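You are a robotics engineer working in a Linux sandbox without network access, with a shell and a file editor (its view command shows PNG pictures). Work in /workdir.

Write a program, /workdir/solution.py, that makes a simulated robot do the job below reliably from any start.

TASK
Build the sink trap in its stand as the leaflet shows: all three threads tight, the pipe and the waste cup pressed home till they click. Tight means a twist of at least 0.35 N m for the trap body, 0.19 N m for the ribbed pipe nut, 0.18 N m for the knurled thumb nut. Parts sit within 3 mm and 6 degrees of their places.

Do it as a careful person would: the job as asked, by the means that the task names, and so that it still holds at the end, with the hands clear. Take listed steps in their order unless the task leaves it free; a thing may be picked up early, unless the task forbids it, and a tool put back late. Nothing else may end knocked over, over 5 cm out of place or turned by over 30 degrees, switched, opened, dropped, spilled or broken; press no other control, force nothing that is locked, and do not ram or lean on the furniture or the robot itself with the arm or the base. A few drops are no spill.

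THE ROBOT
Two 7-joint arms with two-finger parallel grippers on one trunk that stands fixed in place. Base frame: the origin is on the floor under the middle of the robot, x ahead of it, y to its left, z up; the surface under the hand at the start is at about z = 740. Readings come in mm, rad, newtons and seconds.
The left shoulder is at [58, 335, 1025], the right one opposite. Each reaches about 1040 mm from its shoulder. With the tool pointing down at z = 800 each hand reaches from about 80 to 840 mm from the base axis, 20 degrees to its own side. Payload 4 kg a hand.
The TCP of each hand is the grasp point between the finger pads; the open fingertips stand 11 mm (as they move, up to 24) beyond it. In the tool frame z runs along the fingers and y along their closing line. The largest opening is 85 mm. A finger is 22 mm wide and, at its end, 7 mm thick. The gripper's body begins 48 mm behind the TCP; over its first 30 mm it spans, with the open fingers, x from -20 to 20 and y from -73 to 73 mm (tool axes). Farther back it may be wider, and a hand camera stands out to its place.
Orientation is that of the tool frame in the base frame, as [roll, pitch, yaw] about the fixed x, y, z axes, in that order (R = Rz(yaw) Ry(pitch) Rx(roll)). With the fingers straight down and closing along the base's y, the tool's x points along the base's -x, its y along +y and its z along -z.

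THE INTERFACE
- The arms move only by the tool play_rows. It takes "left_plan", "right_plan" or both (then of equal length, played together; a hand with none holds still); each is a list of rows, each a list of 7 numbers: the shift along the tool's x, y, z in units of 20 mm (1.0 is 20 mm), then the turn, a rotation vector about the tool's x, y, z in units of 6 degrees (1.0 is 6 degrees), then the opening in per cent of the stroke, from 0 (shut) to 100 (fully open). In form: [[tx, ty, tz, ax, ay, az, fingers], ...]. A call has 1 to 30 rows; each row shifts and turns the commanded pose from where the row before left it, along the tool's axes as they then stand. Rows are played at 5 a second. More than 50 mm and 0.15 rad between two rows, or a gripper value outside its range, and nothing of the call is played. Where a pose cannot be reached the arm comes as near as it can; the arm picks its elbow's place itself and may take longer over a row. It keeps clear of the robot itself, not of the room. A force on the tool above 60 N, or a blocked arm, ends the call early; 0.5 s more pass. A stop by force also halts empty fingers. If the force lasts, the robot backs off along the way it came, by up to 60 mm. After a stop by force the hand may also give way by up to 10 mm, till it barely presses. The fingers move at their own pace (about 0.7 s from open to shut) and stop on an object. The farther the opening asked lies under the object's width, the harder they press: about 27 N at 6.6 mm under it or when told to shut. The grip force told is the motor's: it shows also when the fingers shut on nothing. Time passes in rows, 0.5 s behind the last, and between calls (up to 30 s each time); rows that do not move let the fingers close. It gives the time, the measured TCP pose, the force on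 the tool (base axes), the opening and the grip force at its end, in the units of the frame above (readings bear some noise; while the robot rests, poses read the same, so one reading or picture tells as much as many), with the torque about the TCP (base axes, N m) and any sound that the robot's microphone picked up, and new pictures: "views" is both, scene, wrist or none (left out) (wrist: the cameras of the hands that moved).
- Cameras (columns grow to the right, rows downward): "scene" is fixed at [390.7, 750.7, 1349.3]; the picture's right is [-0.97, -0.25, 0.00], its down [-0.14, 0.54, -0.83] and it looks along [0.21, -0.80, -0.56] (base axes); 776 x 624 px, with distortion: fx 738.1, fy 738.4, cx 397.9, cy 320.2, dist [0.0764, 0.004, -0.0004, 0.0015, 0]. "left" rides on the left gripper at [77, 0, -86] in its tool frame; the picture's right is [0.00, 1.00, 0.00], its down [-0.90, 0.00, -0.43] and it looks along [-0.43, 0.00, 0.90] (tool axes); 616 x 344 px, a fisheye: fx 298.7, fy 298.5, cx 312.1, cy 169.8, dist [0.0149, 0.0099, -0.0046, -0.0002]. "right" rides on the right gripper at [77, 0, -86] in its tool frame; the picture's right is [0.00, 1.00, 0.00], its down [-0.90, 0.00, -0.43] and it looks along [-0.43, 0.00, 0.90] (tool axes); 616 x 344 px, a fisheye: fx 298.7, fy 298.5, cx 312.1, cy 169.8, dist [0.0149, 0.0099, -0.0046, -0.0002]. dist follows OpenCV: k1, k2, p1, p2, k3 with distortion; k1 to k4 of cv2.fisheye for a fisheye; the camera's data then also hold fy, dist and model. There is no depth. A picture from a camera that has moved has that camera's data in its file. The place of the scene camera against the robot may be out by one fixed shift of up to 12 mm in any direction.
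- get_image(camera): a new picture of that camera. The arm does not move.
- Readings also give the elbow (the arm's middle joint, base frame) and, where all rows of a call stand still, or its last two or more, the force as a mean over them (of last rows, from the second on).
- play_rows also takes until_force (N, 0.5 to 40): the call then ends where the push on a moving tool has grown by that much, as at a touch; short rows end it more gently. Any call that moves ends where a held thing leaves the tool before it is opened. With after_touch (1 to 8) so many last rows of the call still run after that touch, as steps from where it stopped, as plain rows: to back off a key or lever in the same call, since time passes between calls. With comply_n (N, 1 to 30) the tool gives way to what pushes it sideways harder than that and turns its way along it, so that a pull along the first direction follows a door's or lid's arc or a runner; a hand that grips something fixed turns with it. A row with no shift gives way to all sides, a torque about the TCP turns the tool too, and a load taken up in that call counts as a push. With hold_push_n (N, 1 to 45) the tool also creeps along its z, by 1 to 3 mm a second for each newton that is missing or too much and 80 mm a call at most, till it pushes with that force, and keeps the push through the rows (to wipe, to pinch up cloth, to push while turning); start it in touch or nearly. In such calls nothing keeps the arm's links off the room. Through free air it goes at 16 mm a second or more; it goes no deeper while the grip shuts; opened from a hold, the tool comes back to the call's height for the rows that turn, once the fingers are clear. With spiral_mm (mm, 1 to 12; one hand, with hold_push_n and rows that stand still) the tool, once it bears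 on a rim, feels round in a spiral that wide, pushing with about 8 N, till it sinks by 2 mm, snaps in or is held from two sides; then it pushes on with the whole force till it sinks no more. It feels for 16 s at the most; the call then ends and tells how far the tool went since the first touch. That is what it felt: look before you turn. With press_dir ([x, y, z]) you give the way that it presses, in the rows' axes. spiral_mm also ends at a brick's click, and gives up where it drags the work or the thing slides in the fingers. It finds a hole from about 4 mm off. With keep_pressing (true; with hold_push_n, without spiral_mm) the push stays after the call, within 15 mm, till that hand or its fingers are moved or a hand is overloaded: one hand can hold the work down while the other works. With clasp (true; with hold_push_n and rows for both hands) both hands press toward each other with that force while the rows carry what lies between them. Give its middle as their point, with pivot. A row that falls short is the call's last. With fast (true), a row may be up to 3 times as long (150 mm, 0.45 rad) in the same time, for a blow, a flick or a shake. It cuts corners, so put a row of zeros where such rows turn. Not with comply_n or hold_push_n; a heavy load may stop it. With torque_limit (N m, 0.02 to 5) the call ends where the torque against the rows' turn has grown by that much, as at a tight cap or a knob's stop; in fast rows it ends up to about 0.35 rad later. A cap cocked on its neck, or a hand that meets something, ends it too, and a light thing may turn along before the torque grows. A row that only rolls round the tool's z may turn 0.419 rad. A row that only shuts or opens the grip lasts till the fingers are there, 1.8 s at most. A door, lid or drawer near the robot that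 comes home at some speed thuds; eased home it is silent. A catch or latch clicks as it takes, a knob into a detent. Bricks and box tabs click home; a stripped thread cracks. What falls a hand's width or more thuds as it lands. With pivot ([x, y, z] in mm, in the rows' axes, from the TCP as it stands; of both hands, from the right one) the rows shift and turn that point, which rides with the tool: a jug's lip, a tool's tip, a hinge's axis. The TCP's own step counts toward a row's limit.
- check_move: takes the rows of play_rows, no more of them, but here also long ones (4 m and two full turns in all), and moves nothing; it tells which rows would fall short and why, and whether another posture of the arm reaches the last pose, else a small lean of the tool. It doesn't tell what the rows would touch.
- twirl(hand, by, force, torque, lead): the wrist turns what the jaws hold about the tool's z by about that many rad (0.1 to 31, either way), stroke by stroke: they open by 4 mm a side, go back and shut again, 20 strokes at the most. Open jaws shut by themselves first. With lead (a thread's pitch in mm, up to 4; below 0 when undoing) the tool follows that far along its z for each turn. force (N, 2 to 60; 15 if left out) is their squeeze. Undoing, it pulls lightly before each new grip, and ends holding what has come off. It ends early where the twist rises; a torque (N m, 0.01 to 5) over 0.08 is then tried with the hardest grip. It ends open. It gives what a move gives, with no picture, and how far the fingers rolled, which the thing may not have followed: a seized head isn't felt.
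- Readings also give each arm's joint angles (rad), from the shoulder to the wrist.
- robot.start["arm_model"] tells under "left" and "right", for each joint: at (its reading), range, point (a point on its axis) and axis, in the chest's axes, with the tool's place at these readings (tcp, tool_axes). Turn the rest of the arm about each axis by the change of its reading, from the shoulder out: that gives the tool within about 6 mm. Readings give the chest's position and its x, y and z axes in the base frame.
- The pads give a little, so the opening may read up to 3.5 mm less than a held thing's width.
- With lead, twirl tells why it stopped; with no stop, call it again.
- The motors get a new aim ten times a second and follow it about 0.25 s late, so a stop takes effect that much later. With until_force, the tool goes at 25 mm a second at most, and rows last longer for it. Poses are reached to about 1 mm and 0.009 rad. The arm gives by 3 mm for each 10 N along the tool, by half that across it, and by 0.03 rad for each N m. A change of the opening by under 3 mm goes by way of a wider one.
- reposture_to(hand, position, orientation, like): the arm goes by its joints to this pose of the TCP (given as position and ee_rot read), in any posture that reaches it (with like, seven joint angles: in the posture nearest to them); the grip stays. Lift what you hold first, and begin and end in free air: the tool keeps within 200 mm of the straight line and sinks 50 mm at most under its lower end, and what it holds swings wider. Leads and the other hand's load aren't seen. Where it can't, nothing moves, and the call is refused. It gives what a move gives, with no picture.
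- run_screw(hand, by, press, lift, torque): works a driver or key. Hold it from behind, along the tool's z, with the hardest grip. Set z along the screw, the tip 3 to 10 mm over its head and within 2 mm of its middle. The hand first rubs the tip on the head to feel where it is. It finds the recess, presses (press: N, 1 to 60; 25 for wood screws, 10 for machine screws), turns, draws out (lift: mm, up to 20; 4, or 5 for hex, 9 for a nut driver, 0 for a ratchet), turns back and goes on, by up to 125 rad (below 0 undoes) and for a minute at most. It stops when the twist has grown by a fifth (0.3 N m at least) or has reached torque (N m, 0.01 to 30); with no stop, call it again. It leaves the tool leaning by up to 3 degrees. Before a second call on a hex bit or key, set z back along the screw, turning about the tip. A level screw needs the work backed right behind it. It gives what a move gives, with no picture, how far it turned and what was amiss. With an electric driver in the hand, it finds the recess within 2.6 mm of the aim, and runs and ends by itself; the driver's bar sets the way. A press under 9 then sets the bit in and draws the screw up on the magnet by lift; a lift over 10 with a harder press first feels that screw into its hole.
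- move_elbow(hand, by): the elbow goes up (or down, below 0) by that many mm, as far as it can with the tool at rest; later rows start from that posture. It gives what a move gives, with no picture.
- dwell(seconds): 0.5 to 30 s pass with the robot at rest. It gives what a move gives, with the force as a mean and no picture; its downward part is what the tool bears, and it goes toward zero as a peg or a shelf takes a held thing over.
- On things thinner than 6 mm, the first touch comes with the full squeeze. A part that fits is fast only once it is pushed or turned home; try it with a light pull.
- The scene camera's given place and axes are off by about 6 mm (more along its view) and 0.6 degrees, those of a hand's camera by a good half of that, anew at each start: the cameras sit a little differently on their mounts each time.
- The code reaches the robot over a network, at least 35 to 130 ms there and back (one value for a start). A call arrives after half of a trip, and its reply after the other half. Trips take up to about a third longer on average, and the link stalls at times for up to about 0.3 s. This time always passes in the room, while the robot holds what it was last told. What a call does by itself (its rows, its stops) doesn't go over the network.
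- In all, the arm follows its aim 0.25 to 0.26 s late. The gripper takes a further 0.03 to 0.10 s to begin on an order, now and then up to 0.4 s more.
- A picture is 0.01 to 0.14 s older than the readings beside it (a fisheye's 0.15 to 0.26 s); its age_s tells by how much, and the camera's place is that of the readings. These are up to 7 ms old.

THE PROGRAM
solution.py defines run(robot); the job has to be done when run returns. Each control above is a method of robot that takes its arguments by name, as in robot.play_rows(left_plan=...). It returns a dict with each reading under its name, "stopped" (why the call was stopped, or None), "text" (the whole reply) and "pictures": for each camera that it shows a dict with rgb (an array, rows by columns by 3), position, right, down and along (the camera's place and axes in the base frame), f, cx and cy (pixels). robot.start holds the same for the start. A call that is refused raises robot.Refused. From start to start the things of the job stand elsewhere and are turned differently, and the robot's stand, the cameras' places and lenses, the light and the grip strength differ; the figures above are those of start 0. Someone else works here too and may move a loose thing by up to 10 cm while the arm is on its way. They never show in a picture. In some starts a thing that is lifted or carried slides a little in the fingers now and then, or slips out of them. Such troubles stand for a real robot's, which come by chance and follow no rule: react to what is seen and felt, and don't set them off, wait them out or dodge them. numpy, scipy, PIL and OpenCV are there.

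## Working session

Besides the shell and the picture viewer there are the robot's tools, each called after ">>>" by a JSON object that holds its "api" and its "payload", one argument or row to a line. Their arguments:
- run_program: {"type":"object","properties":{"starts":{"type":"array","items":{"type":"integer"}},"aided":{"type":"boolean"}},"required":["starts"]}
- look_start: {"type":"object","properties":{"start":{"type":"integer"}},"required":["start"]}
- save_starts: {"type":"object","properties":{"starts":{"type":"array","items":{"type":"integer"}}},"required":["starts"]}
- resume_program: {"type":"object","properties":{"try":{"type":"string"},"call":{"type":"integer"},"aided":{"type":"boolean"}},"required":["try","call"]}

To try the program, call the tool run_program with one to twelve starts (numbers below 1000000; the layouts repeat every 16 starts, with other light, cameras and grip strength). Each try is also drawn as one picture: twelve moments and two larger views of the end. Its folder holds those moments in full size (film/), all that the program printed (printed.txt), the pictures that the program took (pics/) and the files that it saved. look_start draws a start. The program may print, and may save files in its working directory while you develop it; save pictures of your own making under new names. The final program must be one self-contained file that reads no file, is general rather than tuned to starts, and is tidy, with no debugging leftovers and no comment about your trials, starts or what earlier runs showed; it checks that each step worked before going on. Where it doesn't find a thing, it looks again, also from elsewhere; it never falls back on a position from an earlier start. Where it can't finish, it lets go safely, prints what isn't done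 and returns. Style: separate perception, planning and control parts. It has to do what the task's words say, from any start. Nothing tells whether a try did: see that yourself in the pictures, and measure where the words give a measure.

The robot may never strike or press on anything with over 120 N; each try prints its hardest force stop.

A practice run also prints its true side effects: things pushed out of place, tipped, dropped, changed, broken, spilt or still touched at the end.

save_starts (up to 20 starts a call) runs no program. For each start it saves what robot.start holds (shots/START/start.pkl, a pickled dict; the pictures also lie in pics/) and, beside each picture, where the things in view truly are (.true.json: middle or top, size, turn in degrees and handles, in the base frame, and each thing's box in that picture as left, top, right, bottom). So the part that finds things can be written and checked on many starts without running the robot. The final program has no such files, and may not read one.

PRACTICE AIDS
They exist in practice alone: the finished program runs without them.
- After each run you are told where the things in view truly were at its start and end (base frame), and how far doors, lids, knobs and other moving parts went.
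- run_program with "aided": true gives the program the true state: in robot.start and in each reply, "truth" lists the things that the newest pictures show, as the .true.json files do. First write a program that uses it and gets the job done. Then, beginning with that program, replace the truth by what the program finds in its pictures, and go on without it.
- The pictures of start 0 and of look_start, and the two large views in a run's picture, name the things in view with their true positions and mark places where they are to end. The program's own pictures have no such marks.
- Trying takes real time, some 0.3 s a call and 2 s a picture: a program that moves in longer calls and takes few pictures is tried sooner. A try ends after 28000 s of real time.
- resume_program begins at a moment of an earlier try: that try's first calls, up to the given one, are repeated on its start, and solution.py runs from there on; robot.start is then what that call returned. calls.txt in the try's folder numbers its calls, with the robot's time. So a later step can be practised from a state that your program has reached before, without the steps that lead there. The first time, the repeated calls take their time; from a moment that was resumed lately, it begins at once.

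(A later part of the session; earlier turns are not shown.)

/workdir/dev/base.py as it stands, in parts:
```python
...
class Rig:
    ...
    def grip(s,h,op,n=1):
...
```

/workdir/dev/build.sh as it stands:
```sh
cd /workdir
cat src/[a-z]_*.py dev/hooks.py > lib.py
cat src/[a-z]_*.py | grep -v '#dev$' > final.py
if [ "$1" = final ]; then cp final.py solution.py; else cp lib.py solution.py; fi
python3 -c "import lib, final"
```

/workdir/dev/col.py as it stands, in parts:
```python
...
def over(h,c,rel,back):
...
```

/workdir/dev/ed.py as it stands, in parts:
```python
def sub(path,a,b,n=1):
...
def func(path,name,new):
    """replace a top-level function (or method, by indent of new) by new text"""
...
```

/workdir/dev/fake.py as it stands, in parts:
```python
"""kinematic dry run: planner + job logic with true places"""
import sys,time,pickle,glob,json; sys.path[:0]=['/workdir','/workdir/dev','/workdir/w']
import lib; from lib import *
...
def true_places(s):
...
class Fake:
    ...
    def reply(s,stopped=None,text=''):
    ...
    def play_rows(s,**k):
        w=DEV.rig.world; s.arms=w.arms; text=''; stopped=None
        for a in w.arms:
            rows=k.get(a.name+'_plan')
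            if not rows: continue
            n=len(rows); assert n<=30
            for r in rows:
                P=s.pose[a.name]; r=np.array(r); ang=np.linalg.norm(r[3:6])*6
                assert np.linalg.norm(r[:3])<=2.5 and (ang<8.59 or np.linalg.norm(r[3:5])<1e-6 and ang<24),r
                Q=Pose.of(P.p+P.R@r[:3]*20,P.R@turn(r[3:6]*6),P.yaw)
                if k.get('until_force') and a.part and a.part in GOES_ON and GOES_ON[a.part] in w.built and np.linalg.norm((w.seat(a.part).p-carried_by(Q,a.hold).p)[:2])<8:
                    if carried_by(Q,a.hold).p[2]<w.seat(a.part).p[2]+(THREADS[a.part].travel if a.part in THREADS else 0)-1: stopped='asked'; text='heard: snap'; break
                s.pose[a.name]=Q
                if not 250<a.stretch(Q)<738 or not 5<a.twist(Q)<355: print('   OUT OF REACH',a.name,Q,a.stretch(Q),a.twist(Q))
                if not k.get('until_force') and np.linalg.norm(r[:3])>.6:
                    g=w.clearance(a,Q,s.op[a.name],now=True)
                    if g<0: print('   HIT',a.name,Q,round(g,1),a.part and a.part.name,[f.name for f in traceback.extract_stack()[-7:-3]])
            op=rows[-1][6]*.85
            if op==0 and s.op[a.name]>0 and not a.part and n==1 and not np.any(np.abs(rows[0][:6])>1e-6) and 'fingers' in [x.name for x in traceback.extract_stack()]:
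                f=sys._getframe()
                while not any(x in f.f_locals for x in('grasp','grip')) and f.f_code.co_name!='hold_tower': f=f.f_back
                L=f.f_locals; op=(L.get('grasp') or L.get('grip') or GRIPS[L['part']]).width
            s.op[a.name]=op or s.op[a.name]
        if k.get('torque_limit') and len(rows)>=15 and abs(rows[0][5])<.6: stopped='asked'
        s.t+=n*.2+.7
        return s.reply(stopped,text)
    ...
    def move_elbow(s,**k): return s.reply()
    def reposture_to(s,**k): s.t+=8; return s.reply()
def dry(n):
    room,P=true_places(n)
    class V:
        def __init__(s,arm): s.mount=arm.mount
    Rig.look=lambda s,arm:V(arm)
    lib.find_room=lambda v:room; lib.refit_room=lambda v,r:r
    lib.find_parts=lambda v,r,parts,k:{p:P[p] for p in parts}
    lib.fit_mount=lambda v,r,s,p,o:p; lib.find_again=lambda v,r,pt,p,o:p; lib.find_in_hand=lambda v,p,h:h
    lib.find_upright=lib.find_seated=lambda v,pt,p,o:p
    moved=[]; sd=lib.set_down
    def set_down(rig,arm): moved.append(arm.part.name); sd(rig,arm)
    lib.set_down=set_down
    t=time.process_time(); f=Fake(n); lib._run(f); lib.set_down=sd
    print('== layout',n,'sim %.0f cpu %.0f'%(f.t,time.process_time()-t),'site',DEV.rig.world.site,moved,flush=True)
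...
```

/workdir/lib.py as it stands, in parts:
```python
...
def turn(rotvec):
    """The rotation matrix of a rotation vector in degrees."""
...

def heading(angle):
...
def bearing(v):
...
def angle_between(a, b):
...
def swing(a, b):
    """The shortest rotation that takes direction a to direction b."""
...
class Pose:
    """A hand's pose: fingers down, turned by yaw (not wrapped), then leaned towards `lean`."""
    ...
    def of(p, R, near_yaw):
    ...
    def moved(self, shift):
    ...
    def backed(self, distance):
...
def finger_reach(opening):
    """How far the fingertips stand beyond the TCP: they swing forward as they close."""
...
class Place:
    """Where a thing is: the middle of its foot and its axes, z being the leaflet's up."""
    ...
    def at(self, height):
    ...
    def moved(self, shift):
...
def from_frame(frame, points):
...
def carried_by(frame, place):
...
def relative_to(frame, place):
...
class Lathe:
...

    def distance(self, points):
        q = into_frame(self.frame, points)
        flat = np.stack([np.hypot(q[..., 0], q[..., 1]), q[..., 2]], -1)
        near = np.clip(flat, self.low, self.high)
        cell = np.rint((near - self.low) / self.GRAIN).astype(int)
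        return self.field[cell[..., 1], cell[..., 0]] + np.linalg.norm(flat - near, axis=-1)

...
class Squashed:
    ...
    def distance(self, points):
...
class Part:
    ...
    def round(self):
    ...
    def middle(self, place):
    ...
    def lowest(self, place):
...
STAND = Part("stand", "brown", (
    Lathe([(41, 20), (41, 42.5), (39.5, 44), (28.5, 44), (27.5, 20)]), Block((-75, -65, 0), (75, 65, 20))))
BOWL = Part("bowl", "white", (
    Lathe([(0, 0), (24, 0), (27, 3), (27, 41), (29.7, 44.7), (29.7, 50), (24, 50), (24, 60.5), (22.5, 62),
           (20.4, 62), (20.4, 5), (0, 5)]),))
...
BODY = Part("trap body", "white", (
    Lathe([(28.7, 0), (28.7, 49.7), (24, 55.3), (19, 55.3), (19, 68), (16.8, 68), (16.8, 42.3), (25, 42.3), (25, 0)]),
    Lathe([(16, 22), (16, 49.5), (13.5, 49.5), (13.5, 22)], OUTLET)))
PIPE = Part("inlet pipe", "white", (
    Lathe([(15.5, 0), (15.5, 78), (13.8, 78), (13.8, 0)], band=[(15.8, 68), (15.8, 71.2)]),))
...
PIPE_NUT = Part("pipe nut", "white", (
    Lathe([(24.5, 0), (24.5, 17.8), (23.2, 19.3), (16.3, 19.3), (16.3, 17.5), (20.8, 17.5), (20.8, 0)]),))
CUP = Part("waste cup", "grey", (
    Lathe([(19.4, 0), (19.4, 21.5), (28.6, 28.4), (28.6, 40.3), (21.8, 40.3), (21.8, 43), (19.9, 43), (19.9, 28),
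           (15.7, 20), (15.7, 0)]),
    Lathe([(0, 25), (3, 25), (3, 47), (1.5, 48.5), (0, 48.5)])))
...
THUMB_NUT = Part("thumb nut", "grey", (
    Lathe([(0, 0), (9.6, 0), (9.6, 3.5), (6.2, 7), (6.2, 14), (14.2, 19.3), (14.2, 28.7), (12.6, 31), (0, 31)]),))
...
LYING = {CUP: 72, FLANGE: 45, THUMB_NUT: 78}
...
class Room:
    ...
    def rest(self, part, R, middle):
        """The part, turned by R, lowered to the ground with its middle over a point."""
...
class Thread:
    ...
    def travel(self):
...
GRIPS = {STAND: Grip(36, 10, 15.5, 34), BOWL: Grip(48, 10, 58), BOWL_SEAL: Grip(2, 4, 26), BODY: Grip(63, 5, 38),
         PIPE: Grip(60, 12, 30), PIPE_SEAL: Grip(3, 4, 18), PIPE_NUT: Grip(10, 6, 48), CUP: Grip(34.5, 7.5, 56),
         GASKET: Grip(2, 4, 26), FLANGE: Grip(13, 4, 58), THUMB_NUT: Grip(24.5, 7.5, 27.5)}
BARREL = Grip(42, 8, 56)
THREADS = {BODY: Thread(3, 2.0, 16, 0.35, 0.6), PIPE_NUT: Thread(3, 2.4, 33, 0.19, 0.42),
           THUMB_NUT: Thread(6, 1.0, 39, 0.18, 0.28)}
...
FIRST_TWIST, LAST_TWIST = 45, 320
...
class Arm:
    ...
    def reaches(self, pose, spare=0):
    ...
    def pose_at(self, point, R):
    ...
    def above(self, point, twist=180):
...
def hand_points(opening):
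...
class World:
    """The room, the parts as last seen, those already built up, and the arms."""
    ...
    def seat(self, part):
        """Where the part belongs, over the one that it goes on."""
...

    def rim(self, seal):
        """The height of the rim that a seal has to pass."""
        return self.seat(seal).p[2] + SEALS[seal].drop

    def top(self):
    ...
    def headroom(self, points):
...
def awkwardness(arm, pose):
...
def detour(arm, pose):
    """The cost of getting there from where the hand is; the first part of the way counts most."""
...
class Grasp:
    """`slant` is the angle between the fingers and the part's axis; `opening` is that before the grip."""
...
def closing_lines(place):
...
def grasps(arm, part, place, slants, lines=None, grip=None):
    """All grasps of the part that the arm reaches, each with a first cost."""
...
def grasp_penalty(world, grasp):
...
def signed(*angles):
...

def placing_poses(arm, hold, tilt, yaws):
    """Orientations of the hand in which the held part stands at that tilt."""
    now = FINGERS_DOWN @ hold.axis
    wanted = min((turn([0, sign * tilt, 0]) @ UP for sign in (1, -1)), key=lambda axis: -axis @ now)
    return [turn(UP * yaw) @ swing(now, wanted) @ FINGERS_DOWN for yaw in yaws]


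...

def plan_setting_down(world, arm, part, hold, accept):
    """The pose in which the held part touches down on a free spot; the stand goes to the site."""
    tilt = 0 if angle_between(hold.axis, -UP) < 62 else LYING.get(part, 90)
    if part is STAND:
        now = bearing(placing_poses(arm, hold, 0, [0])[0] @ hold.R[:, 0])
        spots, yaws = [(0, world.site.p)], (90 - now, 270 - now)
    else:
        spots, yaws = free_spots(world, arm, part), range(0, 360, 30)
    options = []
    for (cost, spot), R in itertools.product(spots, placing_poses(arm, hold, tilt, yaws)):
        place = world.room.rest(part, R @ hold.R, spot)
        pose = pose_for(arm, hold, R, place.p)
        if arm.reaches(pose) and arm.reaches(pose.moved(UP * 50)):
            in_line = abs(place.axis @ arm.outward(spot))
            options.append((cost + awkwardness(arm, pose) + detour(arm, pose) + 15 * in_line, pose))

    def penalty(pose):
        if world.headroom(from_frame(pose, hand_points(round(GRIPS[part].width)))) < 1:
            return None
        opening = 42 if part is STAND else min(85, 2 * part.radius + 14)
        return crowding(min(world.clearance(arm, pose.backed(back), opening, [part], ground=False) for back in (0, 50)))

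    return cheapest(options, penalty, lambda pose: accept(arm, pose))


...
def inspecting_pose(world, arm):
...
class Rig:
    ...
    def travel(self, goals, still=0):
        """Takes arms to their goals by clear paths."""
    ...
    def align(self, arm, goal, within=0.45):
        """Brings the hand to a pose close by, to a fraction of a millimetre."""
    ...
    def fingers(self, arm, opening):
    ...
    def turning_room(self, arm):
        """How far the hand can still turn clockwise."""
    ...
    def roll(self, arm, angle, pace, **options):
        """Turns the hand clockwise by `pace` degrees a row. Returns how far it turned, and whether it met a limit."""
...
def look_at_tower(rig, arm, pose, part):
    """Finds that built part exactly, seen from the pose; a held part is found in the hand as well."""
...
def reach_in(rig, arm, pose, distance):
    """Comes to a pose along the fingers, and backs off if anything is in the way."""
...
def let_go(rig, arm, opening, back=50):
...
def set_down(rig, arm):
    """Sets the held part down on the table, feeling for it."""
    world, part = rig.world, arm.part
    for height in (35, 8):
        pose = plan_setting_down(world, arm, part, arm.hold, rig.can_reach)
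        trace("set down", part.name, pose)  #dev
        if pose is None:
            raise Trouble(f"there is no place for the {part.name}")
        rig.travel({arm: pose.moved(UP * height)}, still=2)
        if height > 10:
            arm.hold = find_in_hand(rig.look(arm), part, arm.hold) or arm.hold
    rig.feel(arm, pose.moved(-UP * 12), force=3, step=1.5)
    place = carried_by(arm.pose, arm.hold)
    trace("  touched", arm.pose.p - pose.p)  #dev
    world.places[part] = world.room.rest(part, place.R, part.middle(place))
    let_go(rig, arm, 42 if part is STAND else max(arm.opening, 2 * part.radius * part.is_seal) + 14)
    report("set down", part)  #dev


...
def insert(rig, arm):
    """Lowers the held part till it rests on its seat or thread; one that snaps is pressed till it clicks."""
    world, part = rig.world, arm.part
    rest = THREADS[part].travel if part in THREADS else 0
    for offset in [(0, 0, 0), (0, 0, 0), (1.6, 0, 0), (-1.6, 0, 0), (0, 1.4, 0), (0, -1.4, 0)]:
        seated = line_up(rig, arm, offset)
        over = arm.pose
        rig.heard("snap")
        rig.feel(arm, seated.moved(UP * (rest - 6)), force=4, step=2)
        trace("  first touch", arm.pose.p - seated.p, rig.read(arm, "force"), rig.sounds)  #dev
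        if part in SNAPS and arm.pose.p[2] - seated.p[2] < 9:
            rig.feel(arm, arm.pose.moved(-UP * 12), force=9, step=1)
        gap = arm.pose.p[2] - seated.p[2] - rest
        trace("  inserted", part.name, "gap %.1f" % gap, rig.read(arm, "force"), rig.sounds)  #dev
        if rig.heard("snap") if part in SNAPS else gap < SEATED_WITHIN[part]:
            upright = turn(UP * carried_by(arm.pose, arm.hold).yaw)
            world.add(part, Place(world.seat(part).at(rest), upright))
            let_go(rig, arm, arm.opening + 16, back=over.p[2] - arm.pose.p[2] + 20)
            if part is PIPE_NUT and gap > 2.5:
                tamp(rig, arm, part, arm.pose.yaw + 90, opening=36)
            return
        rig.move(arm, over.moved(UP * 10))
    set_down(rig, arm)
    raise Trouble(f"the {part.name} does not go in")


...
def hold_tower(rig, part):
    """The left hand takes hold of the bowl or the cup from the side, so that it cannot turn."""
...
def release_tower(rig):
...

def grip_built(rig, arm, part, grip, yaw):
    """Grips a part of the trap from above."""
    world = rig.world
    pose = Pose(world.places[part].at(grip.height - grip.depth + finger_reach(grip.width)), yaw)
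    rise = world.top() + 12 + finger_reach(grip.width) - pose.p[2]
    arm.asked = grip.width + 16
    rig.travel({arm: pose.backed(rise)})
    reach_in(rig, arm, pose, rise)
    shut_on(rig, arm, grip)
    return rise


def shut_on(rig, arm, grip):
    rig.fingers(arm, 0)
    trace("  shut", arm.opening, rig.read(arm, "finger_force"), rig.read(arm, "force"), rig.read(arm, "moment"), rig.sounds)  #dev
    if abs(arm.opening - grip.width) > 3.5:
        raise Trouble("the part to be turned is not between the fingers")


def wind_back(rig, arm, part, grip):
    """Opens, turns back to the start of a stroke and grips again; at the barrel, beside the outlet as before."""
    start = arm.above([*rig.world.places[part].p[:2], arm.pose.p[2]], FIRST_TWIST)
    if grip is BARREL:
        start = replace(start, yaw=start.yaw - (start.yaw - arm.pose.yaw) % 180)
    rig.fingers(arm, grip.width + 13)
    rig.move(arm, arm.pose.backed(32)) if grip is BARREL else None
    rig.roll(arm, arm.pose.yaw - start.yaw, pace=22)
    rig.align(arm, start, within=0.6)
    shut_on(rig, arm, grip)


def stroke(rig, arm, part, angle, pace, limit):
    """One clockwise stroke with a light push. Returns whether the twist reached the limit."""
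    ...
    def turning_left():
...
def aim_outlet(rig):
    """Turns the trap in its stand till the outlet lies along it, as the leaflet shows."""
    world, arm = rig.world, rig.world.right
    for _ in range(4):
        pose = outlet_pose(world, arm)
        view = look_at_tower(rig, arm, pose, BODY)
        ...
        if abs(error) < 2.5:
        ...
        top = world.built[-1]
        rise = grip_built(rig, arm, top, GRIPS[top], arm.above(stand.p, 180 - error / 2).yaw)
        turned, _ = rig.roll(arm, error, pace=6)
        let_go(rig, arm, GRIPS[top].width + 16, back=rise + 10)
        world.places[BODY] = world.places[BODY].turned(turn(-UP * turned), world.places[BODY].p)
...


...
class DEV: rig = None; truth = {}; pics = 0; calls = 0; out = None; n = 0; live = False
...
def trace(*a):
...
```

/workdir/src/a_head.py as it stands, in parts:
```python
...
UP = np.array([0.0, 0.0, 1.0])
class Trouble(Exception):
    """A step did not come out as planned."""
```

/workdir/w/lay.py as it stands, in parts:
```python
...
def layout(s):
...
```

```bash
cd /workdir; cat > w/e5.py <<'E'
import sys; sys.path[:0]=['/workdir/dev']
from ed import *
func('i','wind_back','''
def wind_back(rig, arm, part):
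    """Opens, turns back to the start of a stroke and grips again."""
    start = arm.above([*rig.world.places[part].p[:2], arm.pose.p[2]], FIRST_TWIST)
    rig.fingers(arm, GRIPS[part].width + 13)
    rig.roll(arm, arm.pose.yaw - start.yaw, pace=22)
    rig.align(arm, start, within=0.6)
    shut_on(rig, arm, GRIPS[part])
''')
func('i','grip_built','''
def grip_built(rig, arm, part, grip, yaw):
    """Grips a part of the trap from above."""
    world = rig.world
    pose = Pose(world.places[part].at(grip.height - grip.depth + finger_reach(grip.width)), yaw)
    rise = world.top() + 12 + finger_reach(grip.width) - pose.p[2]
    arm.asked = grip.width + 16
    rig.travel({arm: pose.backed(rise)})
    reach_in(rig, arm, pose, rise)
    shut_on(rig, arm, grip)


def grip_barrel(rig, arm):
    """Grips the body's barrel to both sides of its outlet."""
    world = rig.world
    look_at_tower(rig, arm, inspecting_pose(world, arm), BODY)
    first = arm.above(world.places[BODY].p, FIRST_TWIST).yaw
    grip_built(rig, arm, BODY, BARREL, first - (first - world.places[BODY].yaw) % 180)


def leave_tower(rig, arm):
    """Lets go of the trap and rises clear of it."""
    let_go(rig, arm, arm.opening + 16, back=rig.world.top() + 45 - arm.pose.p[2])
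''')
func('i','tighten','''
def run_down(rig, arm, part):
    """Spins the part down its thread, to just short of where it stiffens."""
    world, thread, stiff, stalls = rig.world, THREADS[part], False, 0
    grip_built(rig, arm, part, GRIPS[part], arm.above(world.places[part].p, FIRST_TWIST).yaw)
    while world.turning_left(part) > thread.ramp + 35 and stalls < 2:
        if stiff or rig.turning_room(arm) < 30:
            wind_back(rig, arm, part)
        stiff = stroke(rig, arm, part, world.turning_left(part) - thread.ramp - 25, 12, 0.7 * thread.tight)
        stalls += stiff


def twist_home(rig, arm, part):
    """Turns the part slowly, each time with a fresh grip, till the twist reaches its limit. Returns whether it did."""
    for _ in range(8):
        if part is BODY:
            leave_tower(rig, arm)
            grip_barrel(rig, arm)
        else:
            wind_back(rig, arm, part)
        if stroke(rig, arm, part, 90, 3, THREADS[part].limit):
            return True
    return False


def tighten(rig, part):
    """The left hand holds the trap while the right one screws the part down till it is tight."""
    world, arm = rig.world, rig.world.right
    hold_tower(rig, CUP if part is THUMB_NUT else BOWL)
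    look_at_tower(rig, arm, inspecting_pose(world, arm), PIPE if part is PIPE_NUT else part)
    run_down(rig, arm, part)
    tight = twist_home(rig, arm, part)
    leave_tower(rig, arm)
    release_tower(rig)
    trace("  turning left %.0f" % world.turning_left(part))  #dev
    if not tight:
        raise Trouble(f"the {part.name} does not come tight")
    if world.turning_left(part) > 270:
        raise Trouble(f"the {part.name} binds before it is down")
    world.places[part] = replace(world.places[part], p=world.seat(part).p)
''')
sub('g','''    def rim(self, seal):''','''    def turning_left(self, part):
        """How far a threaded part should still turn, by its height over its seat."""
        return (self.places[part].p[2] - self.seat(part).p[2]) / THREADS[part].pitch * 360

    def rim(self, seal):''')
sub('i','''        rise = grip_built(rig, arm, top,''','''        grip_built(rig, arm, top,''')
sub('i','''        let_go(rig, arm, GRIPS[top].width + 16, back=rise + 10)''','''        leave_tower(rig, arm)''')
sub('i','''            let_go(rig, arm, arm.opening + 16, back=over.p[2] - arm.pose.p[2] + 20)
''','''            leave_tower(rig, arm)
''')
sub('dev/fake.py','lib.find_upright=lib.find_seated=lambda v,pt,p,o:p','''lib.find_upright=lambda v,pt,p,o:p; cnt=itertools.count()
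    lib.find_seal=lambda v,s,p,r,o:p.moved(np.array([2.,-2,4])*(next(cnt)%3<2))''')
sub('dev/fake.py','''def reposture_to(s,**k): s.t+=8; return s.reply()''','''def reposture_to(s,**k):
        a=getattr(DEV.rig.world,k['hand']); s.pose[a.name]=a.pose_at(np.array(k['position']),Rotation.from_euler('xyz',k['orientation']).as_matrix()); s.t+=8; return s.reply()''')
sub('dev/fake.py',"Q=Pose.of(","Q=Pose.of(")
E
python3 w/e5.py; sh dev/build.sh; nproc; export OMP_NUM_THREADS=1 OPENBLAS_NUM_THREADS=1; time (for n in 0 5 9 13; do echo $n; done | xargs -P4 -n1 python3 dev/fake.py 2>&1 | cut -c1-220 | head -50)
```

```text
2
While trying to put on the thumb nut: the thumb nut cannot be gripped where it lies.
While trying to put on the thumb nut: the thumb nut cannot be gripped where it lies.
While trying to put on the thumb nut: the thumb nut cannot be gripped where it lies.
While trying to put on the thumb nut: the thumb nut cannot be gripped where it lies.
Not done: put on the thumb nut; tighten the thumb nut; turn the outlet along the stand; press the snaps home
== layout 13 sim 613 cpu 23 site L([527.  66. 747.] t0.0 y105) []
The trap is built.
== layout 9 sim 799 cpu 23 site L([560. -30. 747.] t0.0 y105) ['stand']
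The trap is built.
== layout 5 sim 809 cpu 24 site L([425.  45. 740.] t0.0 y105) ['stand']
The trap is built.
== layout 0 sim 840 cpu 25 site L([560.   0. 747.] t0.0 y95) ['stand', 'inlet pipe']
real	0m52.262s
user	1m38.779s
sys	0m0.342s
```

```bash
cd /workdir; cat > w/s5.py <<'E'
import sys; sys.path[:0]=['/workdir/dev','/workdir','/workdir/w']
from fake import *
for n in(13,14):
    room,P=true_places(n); w=World(); w.room=room; w.places={p:P[p] for p in(STAND,THUMB_NUT)}; w.site=Place(np.array([527,66,747.]),turn(UP*105))
    print(n,P[THUMB_NUT],layout(n)['knurled thumb nut'],room.middle)
    for a in w.arms:
        G=list(grasps(a,THUMB_NUT,P[THUMB_NUT],signed(0, 3, 6, 10, 15, 20, 26, 32, 38, 45, 52, 70, 80, 90, 100, 110, 128, 135, 142)))
        ok=[g for c,g in G if grasp_penalty(w,g) is not None]
        print(a.name,len(G),len(ok),sorted({g.slant for g in ok}),[ (g.slant,plan_setting_down(w,a,THUMB_NUT,g.hold,lambda *a:True)) for g in ok[:2]])
        if G and not ok:
            g=G[0][1]; print(g.slant,[w.headroom(from_frame(g.pose, hand_points(round(x)))) for x in (g.width, g.opening)], THUMB_NUT.distance(P[THUMB_NUT], from_frame(g.pose, hand_points(round(g.opening)))).min())
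E
python3 w/s5.py
```

```text
13 L([ 392. -197.  771.] t180.0 y121) {'name': 'knurled thumb nut', 'centre': [392.0, -197.0, 755.0], 'size': [28.0, 28.0, 31.0], 'yaw': -59.0, 'tilt': 180, 'foot_top_z': [740.0, 771.0], 'box': [344, 13, 368, 38]} [605.  10.]
left 390 0 [] []
128 [np.float64(-14.57903724038556), np.float64(-14.57903724038556)] 7.75
right 558 0 [] []
142 [np.float64(-6.151387946442242), np.float64(-4.674753900001065)] 8.0
14 L([394.  96. 771.] t180.0 y58) {'name': 'knurled thumb nut', 'centre': [394.0, 96.0, 755.0], 'size': [28.0, 28.0, 31.0], 'yaw': -122.0, 'tilt': 180, 'foot_top_z': [740.0, 771.0], 'box': [480, 68, 505, 90]} [605.  10.]
left 616 0 [] []
142 [np.float64(-6.151387946442242), np.float64(-4.674753900001065)] 8.0
right 522 0 [] []
142 [np.float64(-6.151387946442242), np.float64(-4.674753900001065)] 8.0
```

```bash
cd /workdir; cat > w/e6.py <<'E'
import sys; sys.path[:0]=['/workdir/dev']
from ed import *
func('g','grasps','''
@cache
def gripped_band(part, grip):
    """The points of a part's axis, near the grip, at which it is as wide as the grip."""
    axis = UP * (grip.height + np.arange(-12, 12.1, 0.5))[:, None]
    return axis[np.abs(part.distance(Place(UP * 0), axis + (0, grip.aside + grip.width / 2, 0))) < 1.6]


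def pad_cover(part, grip, hold):
    """What share of the gripped band lies on the pads."""
    across, _, along = from_frame(hold, gripped_band(part, grip)).T
    return 1.0 if part.is_seal else np.mean((np.abs(across) < 9.5) & (along < finger_reach(grip.width) - 1))


def grasps(arm, part, place, slants):
    """All grasps of the part that the arm reaches, each with a first cost."""
    grip = BARREL if part is BODY and place.tilt > 50 else GRIPS[part]
    full, floor = 2 * part.radius if part.is_seal else grip.width + 1, part.lowest(place)
    openings = (42,) if part is STAND else (min(85, full + 16), full + 8)
    shorts = (0, 1.2, 2.4) if part.is_seal else (0, 2.5) if place.tilt < 50 else (0, 2.5, 5)
    for line, slant in itertools.product(closing_lines(place), slants):
        along = turn(line * slant) @ -place.axis
        across = np.cross(line, along)
        tips = place.at(grip.height) + line * grip.aside + along * grip.depth
        plain = arm.pose_at(tips - along * finger_reach(grip.width), np.array([across, line, along]).T)
        if angle_between(along, -UP) > 56 or not (arm.reaches(plain) and arm.reaches(plain.backed(50))):
            continue
        low = abs(across[2]) > 0.25 and tips[2] - 11 * abs(across[2]) < floor + 2
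        for short, shift in itertools.product(shorts, (0, 3, 6, 9) if low else (0,)):
            pose = plain.backed(short).moved(across * np.sign(across[2]) * shift)
            hold = relative_to(pose, place)
            cover = pad_cover(part, grip, hold)
            cost = awkwardness(arm, plain) + detour(arm, plain) + 3 * short + shift + 30 * (1 - cover)
            for opening in openings if cover > 0.45 else ():
                yield cost + (6 if opening < openings[0] else 0), Grasp(arm, part, pose, hold, abs(slant), opening, grip.width)
''')
E
python3 w/e6.py; sh dev/build.sh; python3 -c "
from lib import *
for p,g in [*GRIPS.items(),(BODY,BARREL)]: b=gripped_band(p,g)[:,2]; print(p.name,len(b),b[:1],b[-1:])"; python3 w/s5.py;  export OMP_NUM_THREADS=1 OPENBLAS_NUM_THREADS=1; time (for n in 13 14 7 8; do echo $n; done | xargs -P2 -n1 sh -c 'TRACE=1 python3 dev/fake.py $0 2>&1 | grep -E "^grasp (thumb|inlet)|^set down|==.layout|HIT|OUT|While|Not|rror" | uniq | cut -c1-150')
```

```text
stand 40 [24.] [43.5]
bowl 21 [41.5] [51.5]
bowl seal 0 [] []
trap body 32 [54.] [69.5]
inlet pipe 49 [48.] [72.]
pipe seal 0 [] []
pipe nut 45 [-1.5] [20.5]
waste cup 31 [26.5] [41.5]
sink gasket 0 [] []
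waste flange 11 [10.5] [15.5]
thumb nut 30 [17.] [31.5]
trap body 46 [30.] [52.5]
13 L([ 392. -197.  771.] t180.0 y121) {'name': 'knurled thumb nut', 'centre': [392.0, -197.0, 755.0], 'size': [28.0, 28.0, 31.0], 'yaw': -59.0, 'tilt': 180, 'foot_top_z': [740.0, 771.0], 'box': [344, 13, 368, 38]} [605.  10.]
left 1560 316 [128, 135, 142] [(135, None), (135, None)]
right 2232 424 [128, 135, 142] [(142, None), (142, None)]
14 L([394.  96. 771.] t180.0 y58) {'name': 'knurled thumb nut', 'centre': [394.0, 96.0, 755.0], 'size': [28.0, 28.0, 31.0], 'yaw': -122.0, 'tilt': 180, 'foot_top_z': [740.0, 771.0], 'box': [480, 68, 505, 90]} [605.  10.]
left 2448 468 [128, 135, 142] [(142, None), (142, None)]
right 2064 416 [128, 135, 142] [(142, None), (142, None)]
grasp inlet pipe ('left', P([614.  351.  818.8] y180 l[0. 0.]), 0, 47)
grasp thumb nut None
While trying to put on the thumb nut: the thumb nut cannot be gripped where it lies.
grasp thumb nut None
While trying to put on the thumb nut: the thumb nut cannot be gripped where it lies.
grasp thumb nut None
While trying to put on the thumb nut: the thumb nut cannot be gripped where it lies.
grasp thumb nut None
While trying to put on the thumb nut: the thumb nut cannot be gripped where it lies.
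Not done: put on the thumb nut; tighten the thumb nut; turn the outlet along the stand; press the snaps home
== layout 13 sim 613 cpu 210 site L([527.  66. 747.] t0.0 y105) []
set down stand P([535.9 -33.5 797.6] y-170 l[0. 0.])
grasp inlet pipe ('left', P([742.  167.  818.8] y165 l[0. 0.]), 0, 47)
grasp thumb nut None
While trying to put on the thumb nut: the thumb nut cannot be gripped where it lies.
grasp thumb nut None
While trying to put on the thumb nut: the thumb nut cannot be gripped where it lies.
grasp thumb nut None
While trying to put on the thumb nut: the thumb nut cannot be gripped where it lies.
grasp thumb nut None
While trying to put on the thumb nut: the thumb nut cannot be gripped where it lies.
Not done: put on the thumb nut; tighten the thumb nut; turn the outlet along the stand; press the snaps home
== layout 14 sim 645 cpu 216 site L([530.   0. 747.] t0.0 y105) ['stand']
set down stand P([ 459.  -118.8  790.6] y-88 l[0. 0.])
grasp inlet pipe ('left', P([505.  259.  818.8] y165 l[0. 0.]), 0, 47)
grasp thumb nut None
grasp thumb nut ('right', P([ 829.3 -274.5  776.1] y-99 l[10.  1.]), 80, 44.5)
set down thumb nut P([ 670.  -351.9  783.4] y-90 l[-0.  2.])
grasp thumb nut None
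grasp thumb nut ('right', P([ 670.  -338.2  772.1] y-270 l[ -0. -52.]), 26, 44.5)
set down thumb nut P([ 670.  -367.2  786.3] y-270 l[ 0. 26.])
grasp thumb nut ('right', P([ 670. -360.  788.] y-270 l[ 0. -0.]), 0, 44.5)
== layout 7 sim 833 cpu 17 site L([ 425. -120.  740.] t0.0 y105) ['stand', 'thumb nut', 'thumb nut']
set down stand P([575.6 -30.8 797.6] y155 l[0. 0.])
grasp inlet pipe None
grasp inlet pipe ('left', P([448.  277.4 765.1] y88 l[ -2. -52.]), 38, 47)
set down inlet pipe P([430.  270.4 807.4] y90 l[ 0. 38.])
grasp inlet pipe ('left', P([430.  280.  811.8] y90 l[-0. -0.]), 0, 47)
grasp thumb nut ('right', P([ 793.5 -126.7  787.8] y-165 l[9. 2.]), 9, 44.5)
== layout 8 sim 818 cpu 14 site L([590.   0. 747.] t0.0 y95) ['stand', 'inlet pipe']
real	3m57.058s
user	7m39.608s
sys	0m0.418s
```

```bash
cd /workdir; cat > w/e7.py <<'E'
import sys; sys.path[:0]=['/workdir/dev']
from ed import *
sub('g','''def plan_setting_down(world, arm, part, hold, accept):
    """The pose in which the held part touches down on a free spot; the stand goes to the site."""
    tilt = 0 if angle_between(hold.axis, -UP) < 62 else LYING.get(part, 90)
    if part is STAND:
        now = bearing(placing_poses(arm, hold, 0, [0])[0] @ hold.R[:, 0])''','''def landing_tilt(part, hold):
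    """The tilt at which a held part can touch down before the fingers do: upright, lying or about to fall flat."""
    lying = LYING.get(part, 90)
    for tilt in (0,) if angle_between(hold.axis, -UP) < 62 else (lying, lying + 12, lying + 24):
        R, = placing_turns(hold, tilt, [0])
        if (hand_points(round(GRIPS[part].width)) @ R[2]).min() > (from_frame(hold, part.skin) @ R[2]).min() + 1:
            return tilt
    return None


def plan_setting_down(world, arm, part, hold, accept):
    """The pose in which the held part touches down on a free spot; the stand goes to the site."""
    tilt = landing_tilt(part, hold)
    if tilt is None:
        return None
    if part is STAND:
        now = bearing(placing_poses(arm, hold, 0, [0])[0] @ hold.R[:, 0])''')
sub('g','placing_poses(arm, hold,','placing_turns(hold,',0)
sub('g','''        if world.headroom(from_frame(pose, hand_points(round(GRIPS[part].width)))) < 1:
            return None
''','''        if world.headroom(from_frame(pose, hand_points(round(GRIPS[part].width)))) < 0.5:
            return None
''')
sub('d','''    def distance(self, points):
        """How far points are from the leaflet''','''    def settled(self, part, place):
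        """Where a part comes to rest that is let go in this place."""
        tilt = 0 if place.tilt < 45 else LYING.get(part, 90)
        axis = turn(heading(bearing(place.axis) + 90) * tilt) @ UP
        return self.rest(part, swing(place.axis, axis) @ place.R, part.middle(place))

    def distance(self, points):
        """How far points are from the leaflet''')
sub('i','''    place = carried_by(arm.pose, arm.hold)
    trace("  touched", arm.pose.p - pose.p)  #dev
    world.places[part] = world.room.rest(part, place.R, part.middle(place))
''','''    trace("  touched", arm.pose.p - pose.p)  #dev
    world.places[part] = world.room.settled(part, carried_by(arm.pose, arm.hold))
''')
E
python3 w/e7.py; sh dev/build.sh;  export OMP_NUM_THREADS=1 OPENBLAS_NUM_THREADS=1; time (for n in 13 14; do echo $n; done | xargs -P2 -n1 sh -c 'TRACE=1 timeout 100 python3 dev/fake.py $0 2>&1 | grep -E "^grasp (thumb|inlet)|^set down|==.layout|HIT|OUT|While|Not|rror" | uniq | cut -c1-150')
```

```text
grasp inlet pipe ('left', P([614.  351.  818.8] y180 l[0. 0.]), 0, 47)
grasp thumb nut None
grasp thumb nut ('right', P([ 387.8 -189.6  767.1] y-240 l[ 19. -33.]), 142, 44.5)
set down thumb nut P([ 374.8 -168.3  767.4] y-240 l[-20.  35.])
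grasp thumb nut None
grasp thumb nut ('right', P([ 359.1 -141.1  765.1] y-240 l[ 26. -45.]), 26, 44.5)
set down thumb nut P([ 376.3 -136.4  779.3] y-150 l[-23. -13.])
grasp thumb nut ('right', P([ 370. -140.  781.] y-150 l[ 0. -0.]), 0, 44.5)
== layout 13 sim 815 cpu 16 site L([527.  66. 747.] t0.0 y105) ['thumb nut', 'thumb nut']
set down stand P([535.9 -33.5 797.6] y-170 l[0. 0.])
grasp inlet pipe ('left', P([742.  167.  818.8] y165 l[0. 0.]), 0, 47)
grasp thumb nut None
grasp thumb nut ('right', P([386.6 100.2 767.1] y-210 l[ 33. -19.]), 142, 44.5)
set down thumb nut P([321.7 124.8 767.3] y-30 l[ 35. -20.])
grasp thumb nut None
grasp thumb nut ('left', P([343.9 112.  769.8] y150 l[-23.  13.]), 52, 44.5)
set down thumb nut P([376.5 151.2 774.6] y60 l[-26. -45.])
grasp thumb nut ('right', P([370. 140. 781.] y-105 l[ 0. -0.]), 0, 44.5)
== layout 14 sim 856 cpu 19 site L([530.   0. 747.] t0.0 y105) ['stand', 'thumb nut', 'thumb nut']
real	0m20.260s
user	0m37.135s
sys	0m0.185s
```

```bash
cd /workdir && ls && wc -l src/* && cat dev/build.sh
```

```text
dev
final.py
lib.py
pics
runs
shots
solution.py
src
start0
w
   24 src/a_head.py
  231 src/c_geom.py
  141 src/d_parts.py
  232 src/e_view.py
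  293 src/f_find.py
  502 src/g_plan.py
  169 src/h_control.py
  563 src/i_job.py
 2155 total
cd /workdir
cat src/[a-z]_*.py dev/hooks.py > lib.py
cat src/[a-z]_*.py | grep -v '#dev$' > final.py
if [ "$1" = final ]; then cp final.py solution.py; else cp lib.py solution.py; fi
python3 -c "import lib, final"
```

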